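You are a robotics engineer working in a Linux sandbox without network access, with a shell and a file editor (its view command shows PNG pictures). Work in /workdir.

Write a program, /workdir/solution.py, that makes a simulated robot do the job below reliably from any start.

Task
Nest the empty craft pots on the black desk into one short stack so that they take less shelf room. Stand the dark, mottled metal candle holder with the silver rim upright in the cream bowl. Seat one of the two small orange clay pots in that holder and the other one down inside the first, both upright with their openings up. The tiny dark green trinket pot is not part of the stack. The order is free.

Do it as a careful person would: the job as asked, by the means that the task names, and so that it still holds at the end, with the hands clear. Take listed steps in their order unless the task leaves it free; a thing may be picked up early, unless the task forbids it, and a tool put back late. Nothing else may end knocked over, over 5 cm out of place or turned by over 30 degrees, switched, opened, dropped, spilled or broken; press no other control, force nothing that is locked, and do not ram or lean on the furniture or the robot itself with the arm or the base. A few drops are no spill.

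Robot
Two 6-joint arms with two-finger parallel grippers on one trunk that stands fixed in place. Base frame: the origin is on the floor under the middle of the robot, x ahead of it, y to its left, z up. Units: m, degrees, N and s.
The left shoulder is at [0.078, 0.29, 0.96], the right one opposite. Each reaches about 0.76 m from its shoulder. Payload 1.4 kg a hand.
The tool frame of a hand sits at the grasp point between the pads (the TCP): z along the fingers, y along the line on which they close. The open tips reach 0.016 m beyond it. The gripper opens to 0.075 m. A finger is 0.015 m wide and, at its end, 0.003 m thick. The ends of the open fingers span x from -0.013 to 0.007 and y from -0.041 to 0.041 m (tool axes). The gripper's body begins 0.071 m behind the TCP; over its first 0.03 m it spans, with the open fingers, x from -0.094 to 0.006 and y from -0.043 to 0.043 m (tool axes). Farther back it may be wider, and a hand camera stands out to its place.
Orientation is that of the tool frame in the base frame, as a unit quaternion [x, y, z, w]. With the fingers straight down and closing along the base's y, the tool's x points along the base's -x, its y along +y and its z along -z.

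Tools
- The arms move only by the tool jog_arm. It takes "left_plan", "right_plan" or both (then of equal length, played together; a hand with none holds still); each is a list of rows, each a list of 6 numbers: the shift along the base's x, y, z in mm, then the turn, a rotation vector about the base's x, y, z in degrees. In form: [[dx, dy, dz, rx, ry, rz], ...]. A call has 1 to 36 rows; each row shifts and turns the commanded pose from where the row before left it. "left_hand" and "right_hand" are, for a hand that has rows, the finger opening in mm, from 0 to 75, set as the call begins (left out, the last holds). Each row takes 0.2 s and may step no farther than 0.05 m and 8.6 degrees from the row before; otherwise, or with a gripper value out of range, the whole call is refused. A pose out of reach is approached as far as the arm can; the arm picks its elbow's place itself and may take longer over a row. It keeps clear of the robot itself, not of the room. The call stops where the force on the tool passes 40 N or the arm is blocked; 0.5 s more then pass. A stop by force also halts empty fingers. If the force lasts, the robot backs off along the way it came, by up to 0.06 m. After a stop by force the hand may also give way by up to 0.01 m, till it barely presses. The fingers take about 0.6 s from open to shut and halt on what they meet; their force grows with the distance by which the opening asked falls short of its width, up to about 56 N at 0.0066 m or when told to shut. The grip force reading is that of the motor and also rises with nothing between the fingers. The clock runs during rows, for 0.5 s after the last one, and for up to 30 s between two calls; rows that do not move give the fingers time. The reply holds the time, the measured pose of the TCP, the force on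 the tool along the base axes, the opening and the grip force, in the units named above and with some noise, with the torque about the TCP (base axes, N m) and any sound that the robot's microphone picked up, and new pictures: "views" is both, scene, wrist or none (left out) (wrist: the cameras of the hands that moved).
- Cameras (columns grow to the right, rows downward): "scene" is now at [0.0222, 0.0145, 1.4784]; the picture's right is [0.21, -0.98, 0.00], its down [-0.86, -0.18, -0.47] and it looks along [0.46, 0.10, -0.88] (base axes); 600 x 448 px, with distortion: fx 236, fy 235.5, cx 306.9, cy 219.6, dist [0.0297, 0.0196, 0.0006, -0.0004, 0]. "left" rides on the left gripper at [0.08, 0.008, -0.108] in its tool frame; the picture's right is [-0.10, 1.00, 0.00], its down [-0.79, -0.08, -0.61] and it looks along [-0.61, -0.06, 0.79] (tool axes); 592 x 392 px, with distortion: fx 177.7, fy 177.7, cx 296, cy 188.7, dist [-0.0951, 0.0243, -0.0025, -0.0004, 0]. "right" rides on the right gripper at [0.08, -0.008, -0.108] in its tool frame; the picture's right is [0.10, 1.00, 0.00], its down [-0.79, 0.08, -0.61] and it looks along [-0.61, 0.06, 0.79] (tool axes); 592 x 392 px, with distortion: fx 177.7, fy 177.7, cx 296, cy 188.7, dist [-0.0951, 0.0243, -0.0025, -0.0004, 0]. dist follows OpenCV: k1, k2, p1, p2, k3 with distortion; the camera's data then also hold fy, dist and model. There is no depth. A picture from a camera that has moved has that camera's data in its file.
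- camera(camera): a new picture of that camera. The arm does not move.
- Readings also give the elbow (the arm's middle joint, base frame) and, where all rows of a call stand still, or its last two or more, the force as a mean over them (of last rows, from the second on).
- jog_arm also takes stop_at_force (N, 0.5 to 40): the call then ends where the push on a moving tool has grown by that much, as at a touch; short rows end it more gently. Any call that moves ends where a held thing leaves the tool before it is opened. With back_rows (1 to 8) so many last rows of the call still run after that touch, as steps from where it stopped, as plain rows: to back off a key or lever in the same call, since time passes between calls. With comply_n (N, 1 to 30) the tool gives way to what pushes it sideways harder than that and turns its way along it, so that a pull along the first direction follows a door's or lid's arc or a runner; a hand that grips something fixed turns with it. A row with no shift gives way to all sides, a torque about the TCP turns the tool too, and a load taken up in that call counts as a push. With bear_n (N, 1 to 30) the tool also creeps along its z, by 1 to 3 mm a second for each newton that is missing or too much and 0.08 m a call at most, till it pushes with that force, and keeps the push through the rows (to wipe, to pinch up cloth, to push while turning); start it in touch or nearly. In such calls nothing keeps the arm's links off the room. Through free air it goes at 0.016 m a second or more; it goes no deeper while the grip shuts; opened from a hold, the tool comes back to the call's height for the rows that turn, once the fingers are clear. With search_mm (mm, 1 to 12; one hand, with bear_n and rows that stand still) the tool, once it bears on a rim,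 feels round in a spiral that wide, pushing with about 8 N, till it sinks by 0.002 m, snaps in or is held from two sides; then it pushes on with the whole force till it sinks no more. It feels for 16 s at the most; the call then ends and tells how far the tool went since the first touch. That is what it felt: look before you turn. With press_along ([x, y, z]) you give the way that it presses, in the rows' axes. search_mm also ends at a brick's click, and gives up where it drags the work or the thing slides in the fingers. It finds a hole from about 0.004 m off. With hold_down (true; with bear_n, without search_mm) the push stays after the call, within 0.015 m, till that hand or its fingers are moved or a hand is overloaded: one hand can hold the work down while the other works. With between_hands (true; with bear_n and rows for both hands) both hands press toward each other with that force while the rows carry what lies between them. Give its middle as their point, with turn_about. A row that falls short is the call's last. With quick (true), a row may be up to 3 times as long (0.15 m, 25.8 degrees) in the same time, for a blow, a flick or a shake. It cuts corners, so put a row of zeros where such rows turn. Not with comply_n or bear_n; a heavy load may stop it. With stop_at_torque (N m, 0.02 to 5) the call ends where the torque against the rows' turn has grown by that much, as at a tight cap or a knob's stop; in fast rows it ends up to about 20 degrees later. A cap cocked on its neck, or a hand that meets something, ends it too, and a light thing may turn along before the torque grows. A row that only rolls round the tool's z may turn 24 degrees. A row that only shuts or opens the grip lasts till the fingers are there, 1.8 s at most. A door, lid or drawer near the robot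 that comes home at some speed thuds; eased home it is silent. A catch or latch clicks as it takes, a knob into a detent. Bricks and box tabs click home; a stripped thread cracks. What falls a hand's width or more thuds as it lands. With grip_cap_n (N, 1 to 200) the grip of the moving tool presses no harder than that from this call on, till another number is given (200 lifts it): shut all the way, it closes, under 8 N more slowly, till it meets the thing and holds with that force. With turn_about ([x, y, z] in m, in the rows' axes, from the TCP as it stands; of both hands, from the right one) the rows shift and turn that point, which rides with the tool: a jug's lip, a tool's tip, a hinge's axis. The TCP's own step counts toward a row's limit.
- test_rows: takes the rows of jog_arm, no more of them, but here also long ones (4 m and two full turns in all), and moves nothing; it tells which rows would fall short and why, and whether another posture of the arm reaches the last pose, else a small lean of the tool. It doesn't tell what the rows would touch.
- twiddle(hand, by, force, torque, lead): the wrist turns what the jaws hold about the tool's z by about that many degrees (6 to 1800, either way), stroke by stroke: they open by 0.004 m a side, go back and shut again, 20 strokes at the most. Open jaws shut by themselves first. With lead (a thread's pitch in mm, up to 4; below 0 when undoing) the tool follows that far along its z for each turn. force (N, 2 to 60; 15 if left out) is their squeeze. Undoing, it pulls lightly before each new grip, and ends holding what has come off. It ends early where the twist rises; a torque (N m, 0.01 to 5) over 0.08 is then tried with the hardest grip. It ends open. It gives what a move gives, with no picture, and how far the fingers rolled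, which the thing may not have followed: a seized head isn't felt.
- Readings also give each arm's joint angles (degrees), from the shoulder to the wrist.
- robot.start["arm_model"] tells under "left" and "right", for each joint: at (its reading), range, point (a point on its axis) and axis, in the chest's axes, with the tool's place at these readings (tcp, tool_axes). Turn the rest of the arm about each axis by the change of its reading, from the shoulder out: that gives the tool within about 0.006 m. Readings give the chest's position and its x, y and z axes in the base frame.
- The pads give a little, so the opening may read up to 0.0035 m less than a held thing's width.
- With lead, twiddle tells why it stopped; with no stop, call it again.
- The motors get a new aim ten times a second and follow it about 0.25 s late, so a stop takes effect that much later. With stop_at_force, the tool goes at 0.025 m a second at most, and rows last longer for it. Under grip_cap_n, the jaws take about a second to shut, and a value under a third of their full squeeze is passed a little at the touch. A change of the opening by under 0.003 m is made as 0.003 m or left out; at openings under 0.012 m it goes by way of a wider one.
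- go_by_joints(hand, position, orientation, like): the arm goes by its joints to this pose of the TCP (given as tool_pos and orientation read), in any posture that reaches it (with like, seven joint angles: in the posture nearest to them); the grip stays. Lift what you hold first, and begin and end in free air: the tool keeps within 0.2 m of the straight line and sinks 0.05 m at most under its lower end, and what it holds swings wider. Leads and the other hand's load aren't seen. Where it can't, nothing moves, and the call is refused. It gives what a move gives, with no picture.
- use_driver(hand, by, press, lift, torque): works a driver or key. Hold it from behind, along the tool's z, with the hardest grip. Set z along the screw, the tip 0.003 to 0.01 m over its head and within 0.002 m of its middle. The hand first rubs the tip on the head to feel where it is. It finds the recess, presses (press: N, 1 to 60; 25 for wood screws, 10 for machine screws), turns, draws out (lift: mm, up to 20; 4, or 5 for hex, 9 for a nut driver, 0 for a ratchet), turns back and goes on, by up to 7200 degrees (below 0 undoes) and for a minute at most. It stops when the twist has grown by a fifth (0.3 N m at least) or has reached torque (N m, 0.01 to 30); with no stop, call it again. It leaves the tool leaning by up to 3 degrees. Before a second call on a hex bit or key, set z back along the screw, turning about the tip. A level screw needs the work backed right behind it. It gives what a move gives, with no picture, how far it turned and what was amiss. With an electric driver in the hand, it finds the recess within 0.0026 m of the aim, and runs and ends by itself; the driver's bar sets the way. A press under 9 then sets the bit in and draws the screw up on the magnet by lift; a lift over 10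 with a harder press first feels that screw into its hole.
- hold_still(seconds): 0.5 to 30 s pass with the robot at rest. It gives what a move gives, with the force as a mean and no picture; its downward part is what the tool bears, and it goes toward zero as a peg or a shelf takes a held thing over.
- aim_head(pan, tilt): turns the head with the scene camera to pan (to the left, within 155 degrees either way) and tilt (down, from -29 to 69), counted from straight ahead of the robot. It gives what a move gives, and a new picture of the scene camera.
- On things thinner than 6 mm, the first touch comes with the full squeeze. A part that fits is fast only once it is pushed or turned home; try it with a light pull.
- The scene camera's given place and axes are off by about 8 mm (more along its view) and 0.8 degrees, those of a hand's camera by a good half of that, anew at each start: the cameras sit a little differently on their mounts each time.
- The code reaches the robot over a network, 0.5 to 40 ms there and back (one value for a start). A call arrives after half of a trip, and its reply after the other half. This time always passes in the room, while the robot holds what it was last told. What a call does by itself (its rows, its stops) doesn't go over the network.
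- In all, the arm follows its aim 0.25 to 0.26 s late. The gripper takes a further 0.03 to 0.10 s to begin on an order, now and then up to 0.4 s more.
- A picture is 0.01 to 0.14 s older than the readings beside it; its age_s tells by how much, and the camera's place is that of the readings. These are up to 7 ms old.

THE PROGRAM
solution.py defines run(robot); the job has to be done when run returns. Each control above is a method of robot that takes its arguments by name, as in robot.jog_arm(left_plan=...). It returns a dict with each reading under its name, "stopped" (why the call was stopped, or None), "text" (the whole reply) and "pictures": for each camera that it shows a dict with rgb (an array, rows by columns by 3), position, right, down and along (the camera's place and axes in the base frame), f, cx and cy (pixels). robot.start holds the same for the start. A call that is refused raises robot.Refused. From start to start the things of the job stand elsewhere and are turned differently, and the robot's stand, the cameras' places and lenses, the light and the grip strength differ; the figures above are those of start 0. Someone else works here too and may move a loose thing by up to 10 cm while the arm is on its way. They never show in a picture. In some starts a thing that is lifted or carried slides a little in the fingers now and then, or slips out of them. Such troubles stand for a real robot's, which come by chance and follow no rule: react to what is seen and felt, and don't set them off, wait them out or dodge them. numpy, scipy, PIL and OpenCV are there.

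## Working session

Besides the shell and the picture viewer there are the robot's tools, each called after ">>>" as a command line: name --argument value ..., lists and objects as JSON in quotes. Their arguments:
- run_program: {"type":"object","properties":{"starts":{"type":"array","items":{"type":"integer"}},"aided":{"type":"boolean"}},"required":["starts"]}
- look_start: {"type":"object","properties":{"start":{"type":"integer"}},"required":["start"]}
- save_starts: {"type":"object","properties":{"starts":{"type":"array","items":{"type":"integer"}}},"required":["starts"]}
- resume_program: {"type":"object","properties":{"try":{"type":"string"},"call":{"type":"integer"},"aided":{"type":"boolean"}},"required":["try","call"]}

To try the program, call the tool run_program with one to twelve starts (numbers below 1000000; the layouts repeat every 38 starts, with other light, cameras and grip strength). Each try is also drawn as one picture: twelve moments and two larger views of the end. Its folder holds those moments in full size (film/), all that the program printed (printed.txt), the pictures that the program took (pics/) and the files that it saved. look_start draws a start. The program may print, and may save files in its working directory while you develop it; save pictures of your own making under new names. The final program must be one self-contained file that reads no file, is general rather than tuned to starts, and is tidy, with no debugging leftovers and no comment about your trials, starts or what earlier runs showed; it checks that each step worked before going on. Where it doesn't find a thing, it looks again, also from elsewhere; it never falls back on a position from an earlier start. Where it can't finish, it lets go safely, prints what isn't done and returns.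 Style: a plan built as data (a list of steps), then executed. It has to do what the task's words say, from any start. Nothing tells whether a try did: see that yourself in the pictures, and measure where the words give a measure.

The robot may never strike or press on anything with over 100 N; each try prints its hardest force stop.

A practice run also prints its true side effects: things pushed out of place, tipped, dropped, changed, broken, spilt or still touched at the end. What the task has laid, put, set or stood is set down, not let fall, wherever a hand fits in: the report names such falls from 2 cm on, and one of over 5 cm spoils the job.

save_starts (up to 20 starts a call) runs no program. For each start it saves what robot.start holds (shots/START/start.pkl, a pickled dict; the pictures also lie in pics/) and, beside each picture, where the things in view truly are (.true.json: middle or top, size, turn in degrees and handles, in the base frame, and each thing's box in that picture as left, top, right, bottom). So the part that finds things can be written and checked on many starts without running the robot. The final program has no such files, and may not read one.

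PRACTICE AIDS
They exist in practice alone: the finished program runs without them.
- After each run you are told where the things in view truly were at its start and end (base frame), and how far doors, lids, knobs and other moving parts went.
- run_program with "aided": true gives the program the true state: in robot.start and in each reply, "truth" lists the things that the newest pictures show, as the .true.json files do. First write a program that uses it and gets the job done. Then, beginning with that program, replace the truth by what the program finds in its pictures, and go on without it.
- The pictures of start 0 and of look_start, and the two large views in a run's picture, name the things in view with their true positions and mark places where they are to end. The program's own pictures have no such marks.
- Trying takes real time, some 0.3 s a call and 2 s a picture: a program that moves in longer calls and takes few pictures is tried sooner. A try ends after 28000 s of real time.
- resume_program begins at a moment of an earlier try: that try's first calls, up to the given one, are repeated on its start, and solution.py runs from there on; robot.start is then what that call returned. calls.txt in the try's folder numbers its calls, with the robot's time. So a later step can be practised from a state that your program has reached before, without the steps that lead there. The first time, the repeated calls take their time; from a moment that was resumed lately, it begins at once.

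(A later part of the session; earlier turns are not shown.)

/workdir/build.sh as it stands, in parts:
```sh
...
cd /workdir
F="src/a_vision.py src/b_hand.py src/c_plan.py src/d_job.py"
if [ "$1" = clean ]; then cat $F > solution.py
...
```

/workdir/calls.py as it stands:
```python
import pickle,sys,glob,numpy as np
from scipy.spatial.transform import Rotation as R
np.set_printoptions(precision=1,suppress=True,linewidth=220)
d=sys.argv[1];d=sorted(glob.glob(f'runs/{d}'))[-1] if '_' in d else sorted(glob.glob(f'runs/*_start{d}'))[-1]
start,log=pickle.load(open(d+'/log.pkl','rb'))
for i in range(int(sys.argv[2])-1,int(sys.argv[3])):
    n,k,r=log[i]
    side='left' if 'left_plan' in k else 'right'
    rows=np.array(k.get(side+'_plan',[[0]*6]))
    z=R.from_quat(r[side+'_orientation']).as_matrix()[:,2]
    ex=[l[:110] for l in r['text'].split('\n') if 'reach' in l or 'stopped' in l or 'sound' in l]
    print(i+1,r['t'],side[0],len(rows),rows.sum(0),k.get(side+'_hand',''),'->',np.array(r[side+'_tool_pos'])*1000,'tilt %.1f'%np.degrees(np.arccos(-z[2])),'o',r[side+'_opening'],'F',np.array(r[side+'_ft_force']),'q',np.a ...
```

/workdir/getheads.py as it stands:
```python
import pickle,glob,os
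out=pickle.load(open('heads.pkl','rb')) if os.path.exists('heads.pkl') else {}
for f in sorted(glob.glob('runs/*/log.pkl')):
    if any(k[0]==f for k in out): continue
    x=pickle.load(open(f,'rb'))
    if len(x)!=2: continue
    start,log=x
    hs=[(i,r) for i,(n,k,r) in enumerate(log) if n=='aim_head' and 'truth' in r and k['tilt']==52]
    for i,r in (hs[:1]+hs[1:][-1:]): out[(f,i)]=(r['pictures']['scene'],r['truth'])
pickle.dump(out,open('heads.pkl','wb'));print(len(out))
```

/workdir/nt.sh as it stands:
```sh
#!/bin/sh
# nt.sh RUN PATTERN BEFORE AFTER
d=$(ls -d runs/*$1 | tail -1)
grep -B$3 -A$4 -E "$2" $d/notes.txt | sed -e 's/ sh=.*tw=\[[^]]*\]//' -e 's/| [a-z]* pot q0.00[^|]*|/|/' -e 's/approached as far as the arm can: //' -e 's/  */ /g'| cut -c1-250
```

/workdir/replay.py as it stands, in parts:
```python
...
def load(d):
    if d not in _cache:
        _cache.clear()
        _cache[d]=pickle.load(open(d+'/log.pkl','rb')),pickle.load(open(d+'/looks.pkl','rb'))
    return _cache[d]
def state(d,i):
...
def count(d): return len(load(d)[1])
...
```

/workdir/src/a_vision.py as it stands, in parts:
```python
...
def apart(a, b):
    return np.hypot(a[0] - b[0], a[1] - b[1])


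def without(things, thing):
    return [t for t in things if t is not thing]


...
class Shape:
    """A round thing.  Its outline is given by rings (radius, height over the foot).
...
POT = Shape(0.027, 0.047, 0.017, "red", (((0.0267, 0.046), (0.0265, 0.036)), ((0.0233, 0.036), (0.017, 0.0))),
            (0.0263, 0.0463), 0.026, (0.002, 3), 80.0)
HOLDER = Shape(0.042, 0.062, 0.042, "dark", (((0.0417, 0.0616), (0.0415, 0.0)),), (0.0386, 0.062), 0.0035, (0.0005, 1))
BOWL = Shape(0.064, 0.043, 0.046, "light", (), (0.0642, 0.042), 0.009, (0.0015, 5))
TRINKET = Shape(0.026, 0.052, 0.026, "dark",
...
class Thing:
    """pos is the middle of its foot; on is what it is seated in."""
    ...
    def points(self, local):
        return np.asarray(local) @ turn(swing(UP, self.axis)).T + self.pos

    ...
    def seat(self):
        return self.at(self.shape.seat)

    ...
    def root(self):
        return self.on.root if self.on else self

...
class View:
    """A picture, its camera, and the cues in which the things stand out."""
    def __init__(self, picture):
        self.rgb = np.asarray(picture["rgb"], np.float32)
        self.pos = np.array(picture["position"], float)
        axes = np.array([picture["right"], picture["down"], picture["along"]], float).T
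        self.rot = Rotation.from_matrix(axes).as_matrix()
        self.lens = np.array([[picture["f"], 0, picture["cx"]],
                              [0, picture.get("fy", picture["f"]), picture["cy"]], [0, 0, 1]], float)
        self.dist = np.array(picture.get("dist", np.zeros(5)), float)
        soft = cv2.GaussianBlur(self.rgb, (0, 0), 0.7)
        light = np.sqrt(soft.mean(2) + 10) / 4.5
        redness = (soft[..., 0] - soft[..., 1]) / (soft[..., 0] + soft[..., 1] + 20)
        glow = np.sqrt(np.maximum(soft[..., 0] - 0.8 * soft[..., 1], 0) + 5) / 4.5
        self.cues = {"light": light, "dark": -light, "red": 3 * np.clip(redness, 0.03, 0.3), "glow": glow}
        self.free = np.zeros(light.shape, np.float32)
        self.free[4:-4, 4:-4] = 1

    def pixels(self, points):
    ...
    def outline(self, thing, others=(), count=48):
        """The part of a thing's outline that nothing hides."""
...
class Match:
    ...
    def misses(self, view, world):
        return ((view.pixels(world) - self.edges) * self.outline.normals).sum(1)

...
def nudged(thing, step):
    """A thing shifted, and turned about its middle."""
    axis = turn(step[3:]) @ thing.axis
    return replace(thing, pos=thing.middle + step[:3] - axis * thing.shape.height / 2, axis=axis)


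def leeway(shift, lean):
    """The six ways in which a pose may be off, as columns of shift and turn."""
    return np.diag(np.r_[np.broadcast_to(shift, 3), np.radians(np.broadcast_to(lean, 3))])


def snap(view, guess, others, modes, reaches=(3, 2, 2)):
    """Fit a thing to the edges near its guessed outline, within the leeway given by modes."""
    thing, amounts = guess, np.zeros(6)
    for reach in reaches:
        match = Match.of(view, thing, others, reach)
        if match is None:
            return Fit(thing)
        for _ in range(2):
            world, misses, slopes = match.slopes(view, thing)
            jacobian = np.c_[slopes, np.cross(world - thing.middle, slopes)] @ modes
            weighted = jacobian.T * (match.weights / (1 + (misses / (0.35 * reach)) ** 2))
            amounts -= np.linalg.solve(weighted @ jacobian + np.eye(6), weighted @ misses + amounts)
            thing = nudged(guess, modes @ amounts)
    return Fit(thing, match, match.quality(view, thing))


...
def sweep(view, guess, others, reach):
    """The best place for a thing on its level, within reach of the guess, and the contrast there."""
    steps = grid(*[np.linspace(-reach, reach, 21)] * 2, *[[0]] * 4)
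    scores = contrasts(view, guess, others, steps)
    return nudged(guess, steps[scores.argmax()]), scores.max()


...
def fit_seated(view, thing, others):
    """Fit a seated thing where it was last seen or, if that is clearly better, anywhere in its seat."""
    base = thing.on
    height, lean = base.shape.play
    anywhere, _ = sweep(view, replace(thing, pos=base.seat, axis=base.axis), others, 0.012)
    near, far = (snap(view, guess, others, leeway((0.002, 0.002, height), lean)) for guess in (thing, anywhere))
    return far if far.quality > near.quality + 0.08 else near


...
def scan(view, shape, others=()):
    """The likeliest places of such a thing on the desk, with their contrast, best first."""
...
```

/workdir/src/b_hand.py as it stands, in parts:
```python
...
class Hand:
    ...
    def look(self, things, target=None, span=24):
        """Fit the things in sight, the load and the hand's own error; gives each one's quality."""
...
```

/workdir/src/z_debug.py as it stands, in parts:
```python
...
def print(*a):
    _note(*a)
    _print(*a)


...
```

View /workdir/v/b.png

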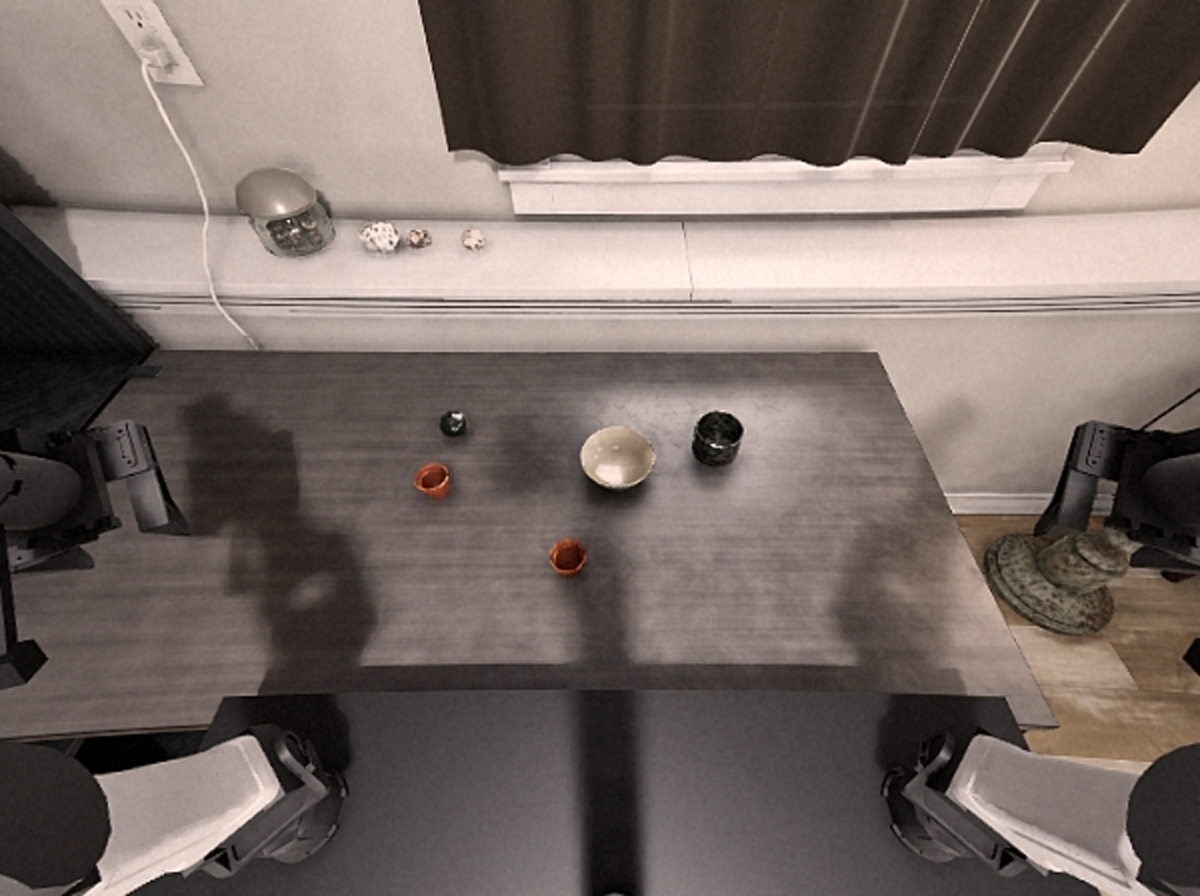

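```bash
cd /workdir && python3 getheads.py && ls shots | wc -l && cat > t21.py <<'E'
import pickle,sys,glob,numpy as np
exec(''.join(open(f'src/{f}.py').read() for f in ('a_vision',)))
H=pickle.load(open('heads.pkl','rb'))
ims=[];seen=set()
for (f,i),(pic,truth) in H.items():
    T={t['name']:np.array(t['centre']) for t in truth}
    if 'sorting bowl' not in T or 'votive holder' not in T: continue
    occ=apart(T['sorting bowl'],T['votive holder'])<0.04
    key=(f.split('_')[1],occ)
    if key in seen: continue
    seen.add(key)
    v=View(pic);c=v.pixels(T['sorting bowl']).astype(int)
    s=cv2.GaussianBlur(v.rgb,(0,0),0.7)
    y=(s[...,1]-s[...,2])/(s[...,1]+s[...,2]+20)
    crop=lambda a:a[c[1]-28:c[1]+28,c[0]-28:c[0]+28]
    yy=crop(y);yy=np.clip((yy-np.median(yy[[0,-1]]))*1500+80,0,255)
    ims.append(cv2.resize(np.vstack([crop(v.rgb),np.dstack([yy]*3)]).astype(np.uint8),(100,200),interpolation=cv2.INTER_CUBIC))
print(len(ims))
while len(ims)%14: ims.append(ims[0]*0)
cv2.imwrite('v/a.png',np.vstack([np.hstack(ims[i:i+14]) for i in range(0,len(ims),14)])[...,::-1])
E
python3 t21.py
```

```text
72
38
55
```

View /workdir/v/a.png

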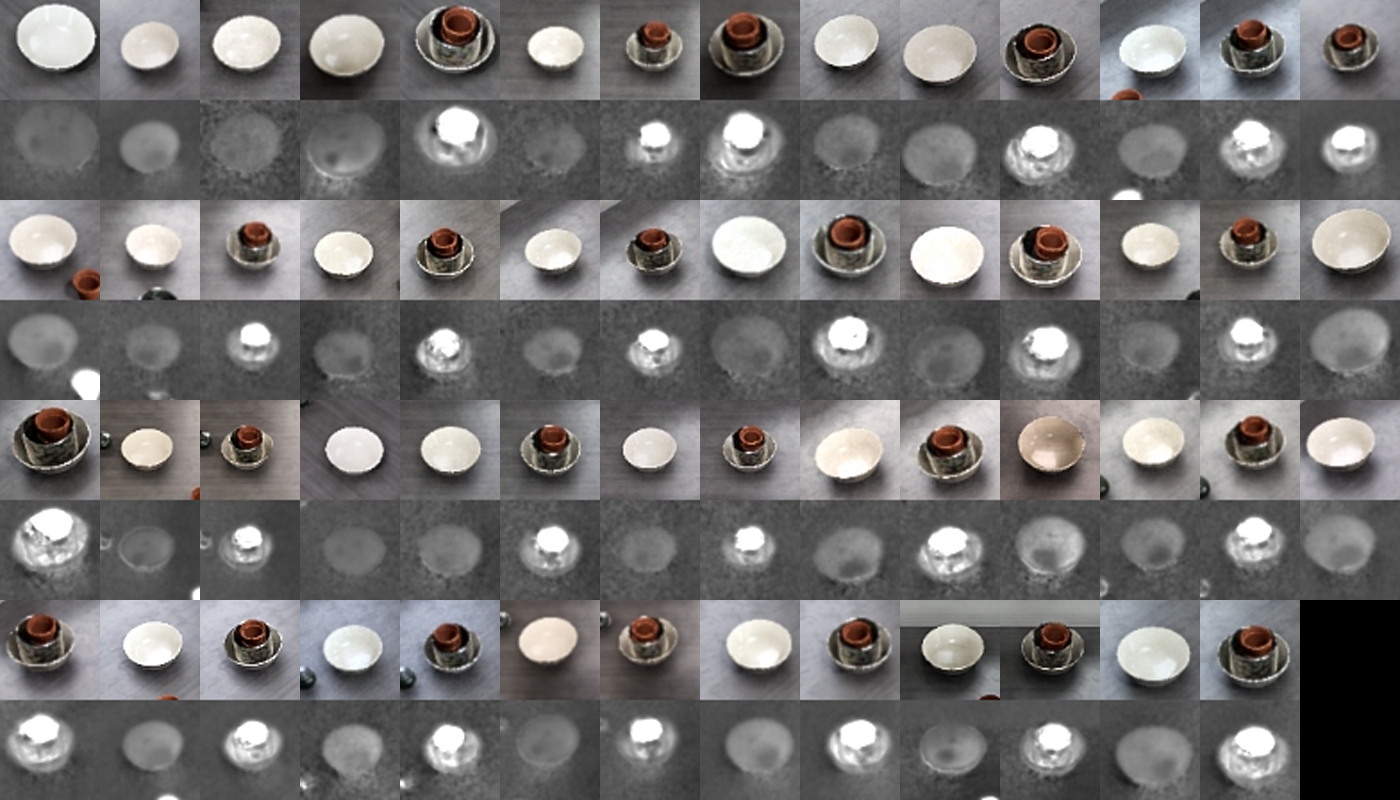

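```bash
cd /workdir && cat > t22.py <<'E'
import pickle,sys,glob,numpy as np
exec(''.join(open(f'src/{f}.py').read() for f in ('a_vision',)))
np.set_printoptions(precision=2,suppress=True,linewidth=220)
H=pickle.load(open('heads.pkl','rb'))
seen=set();R={0:[],1:[]}
K=(0,4,8,16)
for (f,i),(pic,truth) in H.items():
    T={t['name']:np.array(t['centre']) for t in truth}
    if 'sorting bowl' not in T or 'votive holder' not in T: continue
    occ=int(apart(T['sorting bowl'],T['votive holder'])<0.04)
    key=(f.split('_')[1],occ)
    if key in seen: continue
    seen.add(key)
    v=View(pic);s=cv2.GaussianBlur(v.rgb,(0,0),0.7);L=v.cues['light']
    y=(s[...,1]-s[...,2])/(s[...,1]+s[...,2]+20)
    row=[]
    for k in K:
        v.cues['light']=L+k*y
        sc=scan(v,BOWL)
        row+=[max([x for t,x in sc if apart(t.pos,T['sorting bowl'])<0.04]+[0]),max([x for t,x in sc if apart(t.pos,T['sorting bowl'])>=0.04])]
    R[occ].append(row)
for occ in R:
    a=np.array(R[occ]);print(occ,len(a))
    for j,k in enumerate(K): print(' k',k,'true low',np.sort(a[:,2*j])[:6],'false high',np.sort(a[:,2*j+1])[-4:],'margin',np.sort(a[:,2*j]-a[:,2*j+1])[:4])
E
time python3 t22.py
```

```text
0 30
 k 0 true low [0.61 0.88 0.92 0.93 0.96 0.96] false high [0.7  0.7  0.7  0.81] margin [0.   0.19 0.2  0.28]
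 k 4 true low [0.81 0.95 0.97 0.99 0.99 0.99] false high [0.67 0.69 0.69 0.79] margin [0.2  0.21 0.3  0.31]
 k 8 true low [0.96 0.98 0.99 1.   1.   1.  ] false high [0.67 0.67 0.68 0.76] margin [0.24 0.32 0.32 0.33]
 k 16 true low [1. 1. 1. 1. 1. 1.] false high [0.78 0.79 0.82 0.83] margin [0.17 0.18 0.21 0.22]
1 25
 k 0 true low [0. 0. 0. 0. 0. 0.] false high [0.7  0.7  0.7  0.71] margin [-0.71 -0.7  -0.7  -0.7 ]
 k 4 true low [0. 0. 0. 0. 0. 0.] false high [0.67 0.68 0.68 0.7 ] margin [-0.7  -0.68 -0.67 -0.67]
 k 8 true low [0. 0. 0. 0. 0. 0.] false high [0.66 0.67 0.68 0.7 ] margin [-0.68 -0.67 -0.66 -0.66]
 k 16 true low [0.   0.67 0.74 0.74 0.74 0.75] false high [0.78 0.79 0.81 0.87] margin [-0.79 -0.04  0.01  0.02]
real	0m54.975s
user	0m54.955s
sys	0m0.208s
```

```bash
cd /workdir && cat > t23.py <<'E'
import pickle,sys,glob,numpy as np
exec(''.join(open(f'src/{f}.py').read() for f in ('a_vision',)))
np.set_printoptions(precision=2,suppress=True,linewidth=220)
H=pickle.load(open('heads.pkl','rb'))
seen=set();R={0:[],1:[]}
K=(0,8,12,16)
for (f,i),(pic,truth) in H.items():
    T={t['name']:np.array(t['centre']) for t in truth}
    if 'sorting bowl' not in T or 'votive holder' not in T: continue
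    occ=int(apart(T['sorting bowl'],T['votive holder'])<0.04)
    key=(f.split('_')[1],occ)
    if key in seen: continue
    seen.add(key)
    v=View(pic);s=cv2.GaussianBlur(v.rgb,(0,0),0.7);L=v.cues['light']
    y=(s[...,1]-s[...,2])/(s[...,1]+s[...,2]+20)
    hs=[(t,x) for t,x in scan(v,HOLDER) if apart(t.pos,T['votive holder'])<0.05]
    if not hs: print('no holder',key);continue
    h=replace(hs[0][0]);row=[]
    for k in K:
        v.cues['light']=L+k*y
        b,x=sweep(v,Thing('',BOWL,h.pos.copy()),[h,Thing('',POT,h.pos+UP*0.04)],0.025)
        row+=[x]
    R[occ].append(row+[hs[0][1]])
for occ in R:
    a=np.array(R[occ]);print(occ,len(a))
    for j,k in enumerate(K+('holder',)): print(' k',k,np.sort(a[:,j])[:6],np.sort(a[:,j])[-4:])
E
python3 t23.py; cat replay.py | head -50
```

```text
0 30
 k 0 [0.01 0.02 0.02 0.06 0.07 0.08] [0.32 0.36 0.39 0.47]
 k 8 [0.03 0.06 0.06 0.07 0.07 0.08] [0.32 0.33 0.38 0.5 ]
 k 12 [0.06 0.07 0.07 0.07 0.08 0.08] [0.3  0.34 0.38 0.48]
 k 16 [0.07 0.07 0.09 0.1  0.1  0.1 ] [0.33 0.34 0.38 0.43]
 k holder [0.84 0.87 0.87 0.89 0.9  0.9 ] [0.99 0.99 1.   1.  ]
1 25
 k 0 [0.04 0.12 0.17 0.19 0.19 0.2 ] [0.72 0.73 0.78 0.79]
 k 8 [0.34 0.38 0.4  0.4  0.41 0.42] [0.93 0.96 0.97 0.99]
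 k 12 [0.47 0.51 0.52 0.55 0.57 0.6 ] [0.96 0.99 0.99 1.  ]
 k 16 [0.58 0.66 0.69 0.69 0.73 0.74] [0.99 1.   1.   1.  ]
 k holder [0.72 0.74 0.75 0.76 0.76 0.78] [0.91 0.91 0.91 0.92]
import pickle,glob,sys,numpy as np
exec(''.join(open(f'/workdir/src/{f}.py').read() for f in ('a_vision','b_hand','c_plan','d_job')))
np.set_printoptions(precision=1, suppress=True, linewidth=200)
SH={'pot':POT,'holder':HOLDER,'bowl':BOWL,'trinket':TRINKET}
NAMES={POT: "small clay pot", HOLDER: "votive holder", BOWL: "sorting bowl"}
_cache={}
class Fake:
    def __init__(s,start,reply): s.start,s.r=start,reply
    def jog_arm(s,**k): return s.r
def load(d):
    if d not in _cache:
        _cache.clear()
        _cache[d]=pickle.load(open(d+'/log.pkl','rb')),pickle.load(open(d+'/looks.pkl','rb'))
    return _cache[d]
def state(d,i):
    (start,log),looks=load(d); s=looks[i]
    reply=log[s['call']][2]
    h=Hand(Fake(start,reply),s['side']); h.reply=reply
    for k in ('shift','twist','mount','doubt','seen_from'): setattr(h,k,s[k])
    things=[Thing(n,SH[n],p.copy(),a.copy()) for n,p,a,_ in s['things']]
    for t,x in zip(things,s['things']): t.on=None if x[3] is None else things[x[3]]
    if s['load'] is not None:
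        h.load=things[s['load']]; h.held=replace(h.load,pos=s['held'][0].copy(),axis=s['held'][1].copy())
        if s.get('planned'): h.planned=Grip(*s['planned'])
    return h,things,None if s['target'] is None else things[s['target']],s['span'],reply
def truth(reply,t,bias=0):
    T=[x for x in reply.get('truth',[]) if x['name']==NAMES.get(t.shape)]
    return min(T,key=lambda x:np.linalg.norm((x['centre']-t.middle+bias)*[1,1,2])) if T else None
def count(d): return len(load(d)[1])
def crop(view,p,r=45,k=4,pts=(),gamma=0.7):
    u=np.round(view.pixels(p)).astype(int)
    im=cv2.getRectSubPix(view.rgb,(2*r+1,2*r+1),tuple(map(float,u)))
    im=cv2.resize((255*(im/255)**gamma).astype(np.uint8),None,fx=k,fy=k,interpolation=cv2.INTER_CUBIC)
    for P,c in pts:
        for q in (view.pixels(P) if len(P) else ()): cv2.circle(im,tuple(int(round(x)) for x in (q-u+r+0.5)*k-0.5),1,c,-1)
    return im
```

```bash
cd /workdir && cat > t24.py <<'E'
from replay import *
import replay
np.set_printoptions(precision=2,suppress=True,linewidth=220)
init=View.__init__
def mk(k):
    def f(self,p):
        init(self,p);s=cv2.GaussianBlur(self.rgb,(0,0),0.7)
        self.cues['light']=self.cues['light']+k*(s[...,1]-s[...,2])/(s[...,1]+s[...,2]+20)
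    return f
K=(0,4,8,14);rows=[]
for d in sorted(glob.glob('runs/01[12]_*')):
    for i in range(count(d)):
        h,things,target,span,reply=state(d,i)
        if not target or target.root.shape is not BOWL or '012_start17' in d: continue
        row=[];ps=[]
        for k in K:
            View.__init__=mk(k)
            h,things,target,span,reply=state(d,i)
            seen=h.look(things,target,span)
            row.append(seen.get(target.root,0));ps.append(target.root.pos-h.pos)
        rows.append(row+[np.linalg.norm(p-ps[0])*1000 for p in ps[1:]])
        if min(row)<0.7: print(d[5:],i,np.array(rows[-1]))
a=np.array(rows);print(len(a),a.mean(0),np.median(a,0))
E
time python3 t24.py
```

```text
Traceback (most recent call last):
  File "/workdir/t24.py", line 13, in <module>
    h,things,target,span,reply=state(d,i)
                               ~~~~~^^^^^
  File "/workdir/replay.py", line 20, in state
    things=[Thing(n,SH[n],p.copy(),a.copy()) for n,p,a,_ in s['things']]
                    ~~^^^
KeyError: 'first pot'

real	0m0.715s
user	0m0.757s
sys	0m0.117s
```

```bash
cd /workdir && sed -i "s/Thing(n,SH\[n\]/Thing(n,SH[n.split()[-1]]/" replay.py && sed -i "s#runs/01\[12\]_\*#runs/012_*#" t24.py && time python3 t24.py
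```

```text
012_start31 37 [0.7  0.72 0.79 0.97 0.51 2.93 4.3 ]
40 [0.86 0.89 0.91 0.93 0.45 0.5  0.73] [0.85 0.89 0.92 0.94 0.1  0.16 0.34]
real	0m24.826s
user	0m24.010s
sys	0m1.325s
```

```bash
cd /workdir && ./nt.sh start18 "Setback: the pot is not seen" 3 8; ./nt.sh start29 "Setback: the pot is not seen" 3 3
```

```text
L15 c87 r z=0.824 o=8.0 miss=[0 1 0] | holder q0.80 [389 27 0] 0d e[13 1 0] 0d | pot* q0.80 [397 26 34] 11d e[15 0 -2] 2d n4
L16 c97 r z=0.794 o=8.0 miss=[-2 -2 -1] | holder q0.80 [385 29 0] 0d e[9 0 0] 0d | pot* q0.84 [395 27 2] 4d e[14 -2 -4] 11d n3
L17 c101 r z=0.869 o=18.2 miss=[0 0 2] | holder q0.82 [387 31 0] 0d e[11 -1 0] 0d | pot q0.00 [395 30 3] 0d e[17 2 0] 0d n2
Setback: the pot is not seen in its place
L18 c106 l z=0.882 o=20.6 miss=[-2 1 -3] | holder q0.89 [391 22 0] 0d e[ 15 -10 0] 0d | pot q0.00 [391 22 3] 0d e[13 -6 0] 0d n2
L19 c107 l z=0.882 o=20.6 miss=[-2 1 -3] | holder q0.89 [391 21 0] 0d e[ 15 -11 0] 0d | pot q0.00 [391 21 3] 0d e[13 -7 0] 0d n2
L20 c110 l z=1.020 o=20.6 miss=[ 2 -1 0] n3
L21 c113 r z=1.031 o=21.0 miss=[ 0 -2 -8] n2
L22 c117 l z=0.881 o=20.6 miss=[ 0 -3 0] | holder q0.85 [394 27 0] 0d e[18 -5 0] 0d | pot q0.00 [394 27 3] 0d e[16 -1 0] 0d n2
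L23 c118 l z=0.881 o=20.6 miss=[ 0 -3 0] | holder q0.85 [394 27 0] 0d e[18 -5 0] 0d | pot q0.00 [394 27 3] 0d e[16 -1 0] 0d n2
L24 c121 l z=1.020 o=20.6 miss=[-1 -1 0] n3
L25 c124 r z=1.028 o=21.0 miss=[-1 -1 -7] n2
L13 c80 l z=0.818 o=6.4 miss=[ 1 -1 0] | holder q0.84 [382 0 0] 0d e[2 0 0] 0d | pot* q0.73 [375 -5 36] 9d e[ 0 -2 -1] 1d n3
L14 c90 l z=0.787 o=6.4 miss=[-2 3 -1] | holder q0.80 [387 1 0] 0d e[2 1 0] 0d | pot* q1.00 [383 2 8] 6d e[-1 3 2] 7d n3
L15 c94 l z=0.862 o=16.3 miss=[0 0 0] | holder q0.81 [391 2 0] 0d e[2 1 0] 0d | pot q0.00 [386 0 3] 0d e[1 0 0] 0d n2
Setback: the pot is not seen in its place
L16 c99 r z=0.890 o=19.8 miss=[ 1 0 -8] | holder q0.83 [386 -2 0] 0d e[-3 -3 0] 0d | pot q0.74 [385 -2 4] 2d e[-1 -3 0] 0d n4
L17 c100 r z=0.890 o=19.8 miss=[ 1 0 -8] | holder q0.83 [386 -2 0] 0d e[-3 -3 0] 0d | pot q0.76 [385 -1 4] 4d e[-1 -2 1] 0d n4
L18 c102 r z=0.888 o=19.8 miss=[ 0 -6 -11] n1
```

```bash
cd /workdir && cat > t25.py <<'E'
from replay import *
ims=[]
for a in sys.argv[1:]:
    s,i=a.split(':');d=sorted(glob.glob(f'runs/*_start{s}'))[-1] if '_' not in s else 'runs/'+s
    h,things,target,span,reply=state(d,int(i))
    h.look(things,target,span)
    pot=[t for t in things if t.shape is POT and t.on][-1]
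    fit=fit_seated(h.view,pot,without(things,pot))
    print(a,fit.quality,fit.share)
    o=fit.match.outline
    a=crop(h.view,pot.top,50,3,gamma=0.6)
    b=crop(h.view,pot.top,50,3,[(fit.thing.points(o.points),(0,255,0))],0.6)
    g=h.view.cues[o.cue];h.view.rgb=np.dstack([np.clip((g-0.4)*250,0,255)]*3).astype(np.float32)
    ims.append(np.vstack([a,b,crop(h.view,pot.top,50,3,gamma=1)]))
cv2.imwrite('v/a.png',np.hstack(ims)[...,::-1])
E
python3 t25.py 012_start18:17 012_start18:18 012_start18:22 012_start29:15 012_start29:16
```

```text
012_start18:17 0.4444444477558136 1.0
012_start18:18 0.4583333432674408 1.0
012_start18:22 0.5277777910232544 1.0
012_start29:15 0.4305555522441864 1.0
012_start29:16 0.7903249263763428 1.0
```

View /workdir/v/a.png

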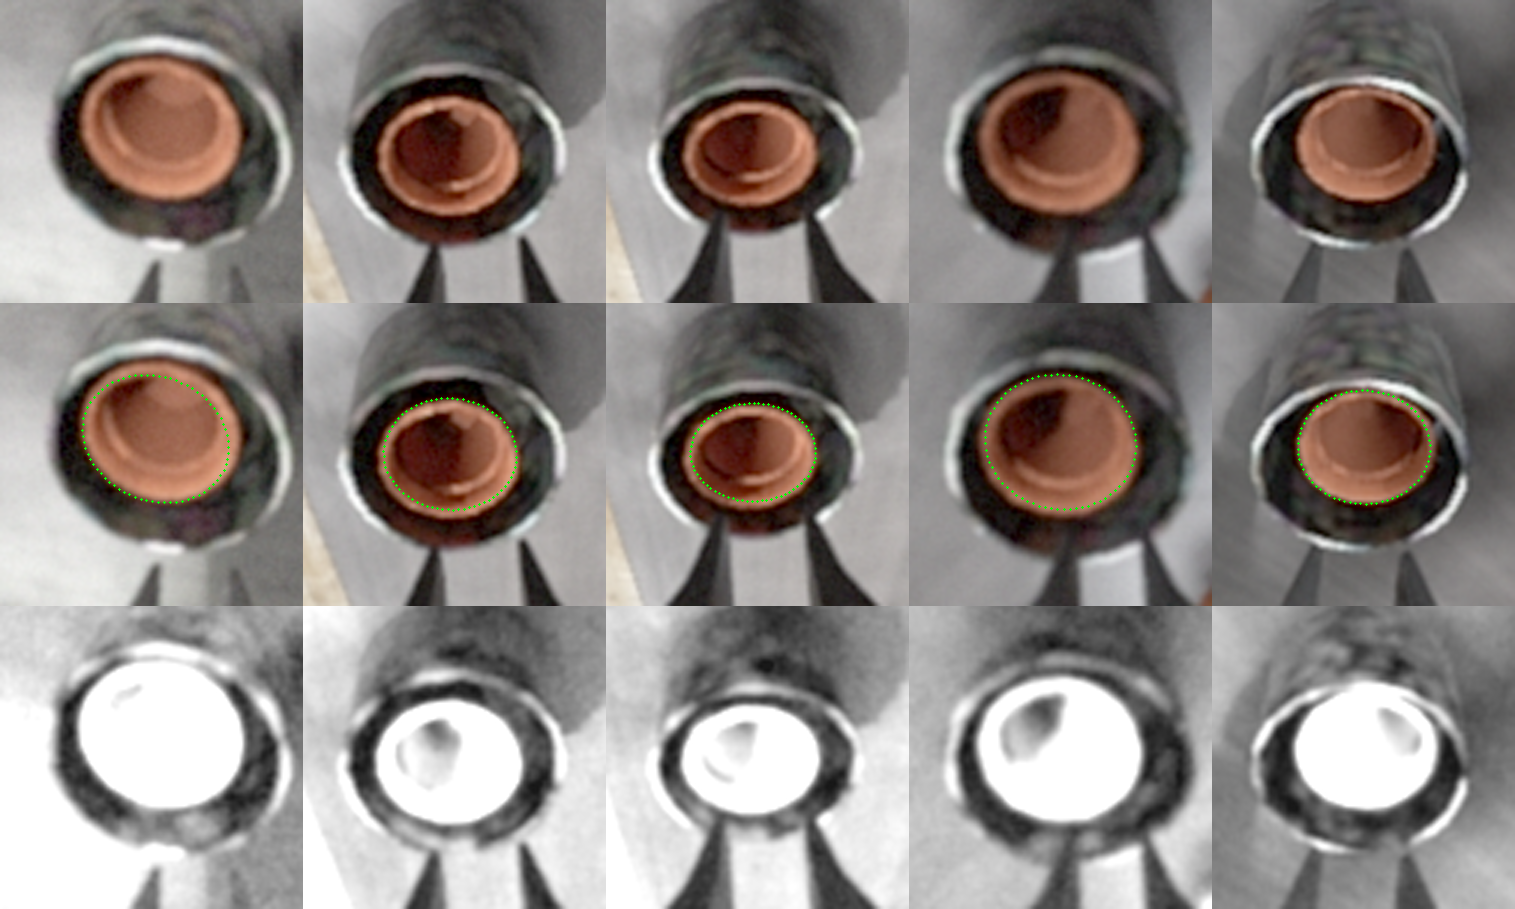

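```bash
cd /workdir && cat > t26.py <<'E'
from replay import *
np.set_printoptions(precision=2,suppress=True,linewidth=220)
rows=[]
for d in sorted(glob.glob('runs/012_*')):
    out=[]
    for i in range(count(d)):
        h,things,target,span,reply=state(d,i)
        pots=[t for t in things if t.shape is POT and t.on]
        if len(pots)!=1 or not target or pots[0].root is not target.root or '012_start17' in d: continue
        seen=h.look(things,target,span);pot=pots[0];oth=without(things,pot)
        if pot.root not in seen: continue
        f0=fit_seated(h.view,pot,oth)
        if f0.share<0.5: continue
        g,_=sweep(h.view,replace(pot,pos=pot.on.seat,axis=UP),oth,0.012)
        f=snap(h.view,g,oth,leeway((0.004,0.004,0.008),1),(4,3,2,2))
        m=f0.match.misses(h.view,f0.thing.points(f0.match.outline.points))
        out.append(f"{f0.quality:.2f}/{f.quality:.2f}/{(f.thing.pos[2]-pot.on.seat[2])*1000:+.0f}/{np.median(m):+.1f}px")
    print(d[-7:],' '.join(out))
E
python3 t26.py
```

```text
start12 
start15 1.00/1.00/+6/-0.4px 0.98/1.00/+6/-0.5px 0.80/0.92/+5/-0.3px 0.34/0.35/-3/-0.1px
start17 
start18 0.44/1.00/+13/-1.3px 0.46/1.00/+13/-1.4px 0.47/1.00/+13/-1.3px 0.53/1.00/+13/-1.0px 0.51/1.00/+13/-1.0px 0.51/1.00/+12/-1.0px 0.54/1.00/+12/-1.0px 0.51/1.00/+13/-1.0px 0.49/1.00/+13/-1.3px 0.49/1.00/+13/-1.3px 0.49/1.00/+13/-1.2px 0.53/1.00/+13/-1.0px 0.54/1.00/+13/-0.9px 0.53/1.00/+13/-1.0px 0.52/1.00/+13/-1.0px 0.52/1.00/+13/-1.1px 0.51/1.00/+13/-1.0px 0.51/1.00/+12/-1.0px 0.50/1.00/+13/-1.2px 0.54/1.00/+13/-0.9px 0.52/1.00/+13/-1.0px 0.54/1.00/+13/-1.0px 0.54/1.00/+13/-1.0px 0.51/1.00/+12/-1.1px 0.52/1.00/+12/-1.1px 0.52/1.00/+12/-1.0px 0.52/1.00/+12/-0.9px 0.59/1.00/+13/-0.9px 0.62/1.00/+13/-0.5px 0.69/1.00/+10/-0.4px 0.51/0.70/+8/-0.3px 0.83/0.83/+7/-0.1px
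start19 0.74/0.89/+7/-0.7px 0.83/0.83/+5/-0.4px 0.73/0.76/+3/-0.3px
start24 0.92/1.00/+9/-0.6px 0.77/0.75/+5/-0.4px 0.81/0.95/+4/-0.5px
start25 0.99/1.00/+8/-0.5px 0.98/1.00/+6/-0.5px 0.98/1.00/+6/-0.6px 0.96/0.67/+4/-0.1px
start26 0.94/1.00/+7/-0.5px 0.96/0.96/+3/-0.2px 1.00/1.00/+3/-0.1px 0.67/0.68/+4/-0.0px 0.73/0.74/+3/-0.6px
start28 1.00/1.00/+5/-0.2px 1.00/1.00/+5/-0.2px 0.96/0.98/+4/-0.3px
start29 0.43/1.00/+13/-1.5px 0.79/1.00/+10/-0.5px 0.81/1.00/+10/-0.4px 0.83/0.94/+6/-0.5px 0.75/0.66/+5/-0.7px
_start3 0.99/1.00/+3/-0.1px 0.81/1.00/+9/-0.5px 0.84/1.00/+9/-0.6px
start31 0.79/1.00/+10/-0.9px 0.93/1.00/+7/-0.6px 0.88/1.00/+5/-0.3px 0.45/0.53/+3/+0.3px
```

```bash
cd /workdir && ./nt.sh _start3 "arm was blocked" 9 0 | cut -c1-200 | tail -11; python3 calls.py 012_start3 128 138 | cut -c1-230
```

```text
 !! call 128 t=204.2 ['left hand out of reach, row 1 (row 1: the arm is stretched; short by 0.012 m and 1.0 degrees)']
 !! call 129 t=204.9 ['left hand out of reach, row 1 (row 1: the arm is stretched; short by 0.01 m and 1.0 degrees)']
 !! call 130 t=205.7 ['left hand out of reach, row 1 (row 1: the arm is stretched; short by 0.011 m and 1.0 degrees)']
 !! call 131 t=206.4 ['left hand out of reach, row 1 (row 1: the arm is stretched; short by 0.011 m and 1.0 degrees)']
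 !! call 132 t=207.1 ['left hand out of reach, row 1 (row 1: the arm is stretched; short by 0.01 m and 1.0 degrees)']
 !! call 133 t=207.9 ['left hand out of reach, row 1 (row 1: the arm is stretched; short by 0.011 m and 1.0 degrees)']
L22 c134 l z=0.835 o=74.7 miss=[ 4 -1 8] | pot q0.00 [679 153 0] 0d e[-28 12 0] 0d n0
L23 c135 l z=0.836 o=74.7 miss=[ 3 -1 6] | pot q0.98 [673 154 0] 0d e[-34 13 0] 0d n2
 !! call 136 t=211.1 ['left hand out of reach, row 4 (row 4: the arm is stretched; short by 0.009 m and 1.0 degrees)']
 !! call 138 t=213.2 ['left hand out of reach, row 1 (row 1: the arm is stretched; short by 0.011 m and 1.0 degrees)', 'stopped in row 2 (left hand): the arm was blocked; the commanded pose is now the
Setback: stopped in row 2 (left hand): the arm was blocked; the commanded pose is now the measured one
128 204.2 l 2 [ 9.8 -1.6  6.8 -0.4 -0.7 -0.4]  -> [681.3 147.9 794.7] tilt 36.3 o 0.0747 F [ 1.5 -0.8 -3.6] q [83.5 14.6 45.7 87.1] ['row 1 (row 1: the arm is stretched; short by 0.012 m']
129 204.9 l 2 [ 7.6 -1.5  9.2 -0.3 -0.9 -0.2]  -> [687.9 146.6 807.8] tilt 38.3 o 0.0747 F [-1.8  0.4 -1.6] q [81.7 16.4 43.7 87.1] ['row 1 (row 1: the arm is stretched; short by 0.01 m ']
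130 205.7 l 2 [ 8.8 -1.7  8.  -0.3 -0.5 -0.4]  -> [688.6 146.5 811. ] tilt 38.6 o 0.0747 F [ 1.1  0.1 -1.1] q [82.5 14.  45.  87.1] ['row 1 (row 1: the arm is stretched; short by 0.011 m']
131 206.4 l 2 [ 9.5 -1.8  7.1 -0.3 -0.4 -0.4]  -> [681.2 148.4 793.1] tilt 36.2 o 0.0747 F [ 2.5 -0.5 -3.6] q [83.5 15.  45.4 87.1] ['row 1 (row 1: the arm is stretched; short by 0.011 m']
132 207.1 l 2 [ 7.4 -1.6  9.3 -0.4 -0.9 -0.2]  -> [693.  145.7 821.2] tilt 40.0 o 0.0747 F [-2.1  0.2  1.4] q [81.  15.4 43.6 87.1] ['row 1 (row 1: the arm is stretched; short by 0.01 m ']
133 207.9 l 2 [10.9 -2.1  2.  -0.2  0.6 -0.7]  -> [695.6 144.7 832.4] tilt 41.2 o 0.0747 F [-3.4  0.5  2.1] q [79.9 15.7 43.4 86.9] ['row 1 (row 1: the arm is stretched; short by 0.011 m']
134 208.6 l 1 [0. 0. 0. 0. 0. 0.]  -> [691.8 145.7 824.9] tilt 39.9 o 0.0747 F [-3.1  0.2  2.6] q [80.5 15.6 44.2 86.9] []
135 209.5 l 1 [0. 0. 0. 0. 0. 0.]  -> [692.6 145.6 826.4] tilt 40.2 o 0.0747 F [-3.2  0.7  2.7] q [80.5 15.3 44.1 86.9] []
136 211.1 l 7 [  0.4  -0.2 -33.8  -0.1   1.8  -0.6]  -> [681.9 148.3 780.2] tilt 36.3 o 0.0747 F [ 4.9 -1.7 -3.1] q [83.9 17.1 42.9 86.3] ['row 4 (row 4: the arm is stretched; short by 0.009 m']
137 212.0 l 2 [ 7.2 -1.9  9.4 -0.4 -1.7 -0.1]  -> [688.  147.6 791.5] tilt 38.0 o 0.0747 F [ 5.5 -0.5 -3. ] q [82.7 17.7 41.8 86.2] []
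138 213.2 l 2 [ 7.2 -2.8  6.4 -0.5 -1.3 -0.1]  -> [690.2 146.3 788.1] tilt 38.7 o 0.0747 F [ 4.9 -0.7 -0.8] q [81.5 21.3 38.6 86.2] ['row 1 (row 1: the arm is stretched; short by 0.011 m', 'row 2 (left hand): the arm was blocked; 
```

```bash
cd /workdir && grep -v '!!' runs/012_start3/notes.txt | grep -A7 "== pot pot" | head -9 | sed -e 's/  */ /g' | cut -c1-200; grep -h "^map" runs/012_start3/notes.txt
```

```text
== pot pot left [-3. 0. 44.]
L18 c105 l z=0.894 o=74.7 miss=[ 2 0 -1] sh=[-17 12 9] tw=[ 0.8 -3.1 1.3] | pot q0.98 [623 148 0] 0d e[-14 12 0] 0d n2
L19 c110 l z=0.834 o=74.7 miss=[-1 0 1] sh=[-19 13 11] tw=[ 0.9 -3. 1.3] | pot q0.00 [623 148 0] 0d e[-84 7 0] 0d n1
L20 c111 l z=0.835 o=74.7 miss=[-1 0 1] sh=[-32 9 12] tw=[-2. -2.9 -1.9] | pot q0.98 [681 154 0] 0d e[-26 13 0] 0d n2
L21 c122 l z=0.784 o=74.7 miss=[-3 1 -5] sh=[-30 10 10] tw=[-2.5 -2.6 -2. ] | pot q0.84 [679 153 0] 0d e[-28 12 0] 0d n2
L22 c134 l z=0.835 o=74.7 miss=[ 4 -1 8] sh=[-30 10 10] tw=[-2.5 -2.6 -2. ] | pot q0.00 [679 153 0] 0d e[-28 12 0] 0d n0
L23 c135 l z=0.836 o=74.7 miss=[ 3 -1 6] sh=[-26 10 10] tw=[-2.6 -2.4 -1.9] | pot q0.98 [673 154 0] 0d e[-34 13 0] 0d n2
Setback: stopped in row 2 (left hand): the arm was blocked; the commanded pose is now the measured one
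--
map [('bowl', 665, 15, 0, None), ('holder', 805, -165, 0, None), ('pot', 590, -140, 0, None), ('pot', 620, 150, 0, None), ('trinket', 610, 275, 0, None), ('trinket', 915, -585, 0, None)]
map [('bowl', 665, 13, 0, None), ('holder', 437, -2, 0, None), ('pot', 436, 1, 3, 'holder'), ('pot', 686, 155, 0, None), ('trinket', 610, 280, 0, None), ('trinket', 950, -550, 0, None)]
```

```bash
cd /workdir && mkdir -p old/v11 && cp src/*.py old/v11/ && python3 - <<'E'
import re
def sub(f,a,b,n=1):
    s=open(f).read(); assert s.count(a)>=1,(f,a); assert n==0 or s.count(a)==n,(a,s.count(a)); open(f,'w').write(s.replace(a,b))
A,B,C,D='src/a_vision.py','src/b_hand.py','src/c_plan.py','src/d_job.py'
sub(A,'BOWL = Shape(0.064, 0.043, 0.046, "light"','BOWL = Shape(0.064, 0.043, 0.046, "cream"')
sub(A,'''        redness = (soft[..., 0] - soft[..., 1]) / (soft[..., 0] + soft[..., 1] + 20)
        glow = np.sqrt(np.maximum(soft[..., 0] - 0.8 * soft[..., 1], 0) + 5) / 4.5
        self.cues = {"light": light, "dark": -light, "red": 3 * np.clip(redness, 0.03, 0.3), "glow": glow}
''','''        red, green, blue = soft.transpose(2, 0, 1)
        self.cues = {"dark": -light,
                     "cream": light + 14 * (green - blue) / (green + blue + 20),
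                     "red": 3 * np.clip((red - green) / (red + green + 20), 0.03, 0.3),
                     "glow": np.sqrt(np.maximum(red - 0.8 * green, 0) + 5) / 4.5}
''')
sub(A,'''def snap(view, guess, others, modes, reaches=(3, 2, 2)):
    """Fit a thing to the edges near its guessed outline, within the leeway given by modes."""
    thing, amounts = guess, np.zeros(6)
''','''def snap(view, guess, others, modes, reaches=(3, 2, 2), blur=0.0):
    """Fit a thing to the edges near its guessed outline, within the leeway given by modes.
    All edges together may be out by about blur pixels."""
    thing, amounts = guess, np.zeros(7)
''')
sub(A,'''            jacobian = np.c_[slopes, np.cross(world - thing.middle, slopes)] @ modes
            weighted = jacobian.T * (match.weights / (1 + (misses / (0.35 * reach)) ** 2))
            amounts -= np.linalg.solve(weighted @ jacobian + np.eye(6), weighted @ misses + amounts)
            thing = nudged(guess, modes @ amounts)
    return''','''            misses += blur * amounts[6]
            jacobian = np.c_[np.c_[slopes, np.cross(world - thing.middle, slopes)] @ modes, np.full(len(misses), blur)]
            weighted = jacobian.T * (match.weights / (1 + (misses / (0.35 * reach)) ** 2))
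            amounts -= np.linalg.solve(weighted @ jacobian + np.eye(7), weighted @ misses + amounts)
            thing = nudged(guess, modes @ amounts[:6])
    match.edges -= blur * amounts[6] * match.outline.normals
    return''')
sub(A,'''    near, far = (snap(view, guess, others, leeway((0.002, 0.002, height), lean)) for guess in (thing, anywhere))
''','''    modes = leeway((0.002, 0.002, height), lean)
    near, far = (snap(view, guess, others, modes, (4, 3, 3), 0.5) for guess in (thing, anywhere))
''')
E
cat > t26.py <<'E'
from replay import *
np.set_printoptions(precision=2,suppress=True,linewidth=220)
for d in sorted(glob.glob('runs/012_*')):
    out=[]
    for i in range(count(d)):
        h,things,target,span,reply=state(d,i)
        pots=[t for t in things if t.shape is POT and t.on]
        if not pots or not target or pots[0].root is not target.root or '012_start17' in d or i>45: continue
        seen=h.look(things,target,span);pot=[p for p in pots if not any(t.on is p for t in things)][0]
        if pot.root not in seen: continue
        hold=[t for t in things if t.shape is HOLDER][0]
        e=((pot.middle-truth(reply,pot)['centre'])-(hold.middle-truth(reply,hold)['centre']))*1000
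        out.append(f"{len(pots)}:{seen.get(pot,0):.2f}/{np.hypot(*e[:2]):.0f}")
    print(d[-7:],' '.join(out[:22]))
E
python3 t26.py; cp src/a_vision.py /tmp/a_new.py; cp old/v11/a_vision.py src/; echo OLD; python3 t26.py; cp /tmp/a_new.py src/a_vision.py
```

```text
start12 
start15 1:1.00/1 1:1.00/2 1:0.84/2 1:0.00/2 2:0.82/3 2:0.87/1 2:0.71/3 2:0.85/7 2:0.93/2
start17 
start18 1:1.00/1 1:1.00/1 1:1.00/1 1:1.00/1 1:1.00/1 1:1.00/1 1:1.00/1 1:1.00/1 1:1.00/1 1:1.00/1 1:1.00/1 1:1.00/1 1:1.00/1 1:1.00/1 1:1.00/1
start19 1:0.82/0 1:0.89/1 1:0.77/1 1:0.00/2 2:0.80/3 2:0.87/5 2:0.74/4 2:0.00/5 2:0.90/4
start24 1:1.00/1 1:0.83/1 1:0.93/1 1:0.00/1 2:0.97/3 2:0.93/6 2:0.87/3 2:0.84/3 2:0.93/2
start25 1:1.00/1 1:0.98/1 1:1.00/1 1:0.99/1 2:0.82/1 2:0.86/1 2:1.00/3 2:0.82/5 2:0.87/5
start26 1:1.00/0 1:0.96/1 1:1.00/1 1:0.65/1 1:0.76/1 1:0.00/9 2:1.00/4 2:0.86/2 2:0.97/2 2:0.89/5 2:0.89/4
start28 1:1.00/0 1:1.00/1 1:0.96/1 1:0.00/2 2:0.82/1 2:0.90/2 2:0.88/4 2:1.00/6 2:0.84/5 2:0.00/6 2:0.90/5
start29 1:1.00/1 1:1.00/1 1:1.00/1 1:0.89/2 1:0.72/1 1:0.89/1 2:0.83/3 2:0.89/1 2:0.83/1 2:0.00/5 2:0.77/6
_start3 1:1.00/0 1:1.00/1 1:1.00/1 1:1.00/1 1:0.00/0 1:0.00/2 2:1.00/2 2:0.93/1 2:0.87/3 2:0.00/3 2:0.84/4
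start31 1:1.00/1 1:1.00/1 1:1.00/1 1:0.00/1 2:0.86/1 2:0.97/4 2:0.83/1 2:0.00/1 2:0.91/1
OLD
start12 
start15 1:1.00/1 1:0.93/1 1:0.80/2 1:0.00/2 2:0.75/2 2:0.87/2 2:0.72/3 2:0.88/7 2:0.90/4
start17 
start18 1:0.00/6 1:0.00/4 1:0.00/4 1:0.00/4 1:0.00/4 1:0.00/4 1:0.00/4 1:0.00/4 1:0.00/4 1:0.00/4 1:0.00/4 1:0.00/4 1:0.00/4 1:0.00/4 1:0.00/4
start19 1:0.67/1 1:0.80/2 1:0.74/2 1:0.00/2 2:0.83/3 2:0.90/5 2:0.71/5 2:0.00/5 2:0.90/5
start24 1:0.78/1 1:0.75/0 1:0.72/2 1:0.00/1 2:0.93/3 2:0.90/2 2:0.84/3 2:0.85/3 2:0.87/2
start25 1:0.85/1 1:0.91/1 1:0.98/1 1:0.94/1 2:0.88/2 2:0.84/1 2:0.74/2 2:0.83/4 2:0.87/5
start26 1:0.92/0 1:0.95/1 1:0.98/0 1:0.62/2 1:0.64/0 1:0.00/9 2:0.93/4 2:0.79/2 2:0.87/2 2:0.94/5 2:0.86/1
start28 1:1.00/0 1:0.99/0 1:0.96/1 1:0.00/2 2:0.87/2 2:0.97/6 2:0.88/5 2:1.00/6 2:0.85/5 2:0.00/6 2:0.97/5
start29 1:0.00/1 1:0.74/2 1:0.76/2 1:0.77/2 1:0.70/1 1:0.96/1 2:0.90/2 2:0.84/1 2:0.85/0 2:0.00/5 2:0.71/7
_start3 1:0.96/0 1:0.73/2 1:0.83/2 1:0.91/0 1:0.00/0 1:0.00/2 2:0.94/2 2:0.97/3 2:0.81/3 2:0.00/3 2:0.82/2
start31 1:0.61/1 1:0.79/1 1:0.88/1 1:0.00/1 2:0.89/1 2:0.89/1 2:0.85/1 2:0.00/1 2:0.91/1
```

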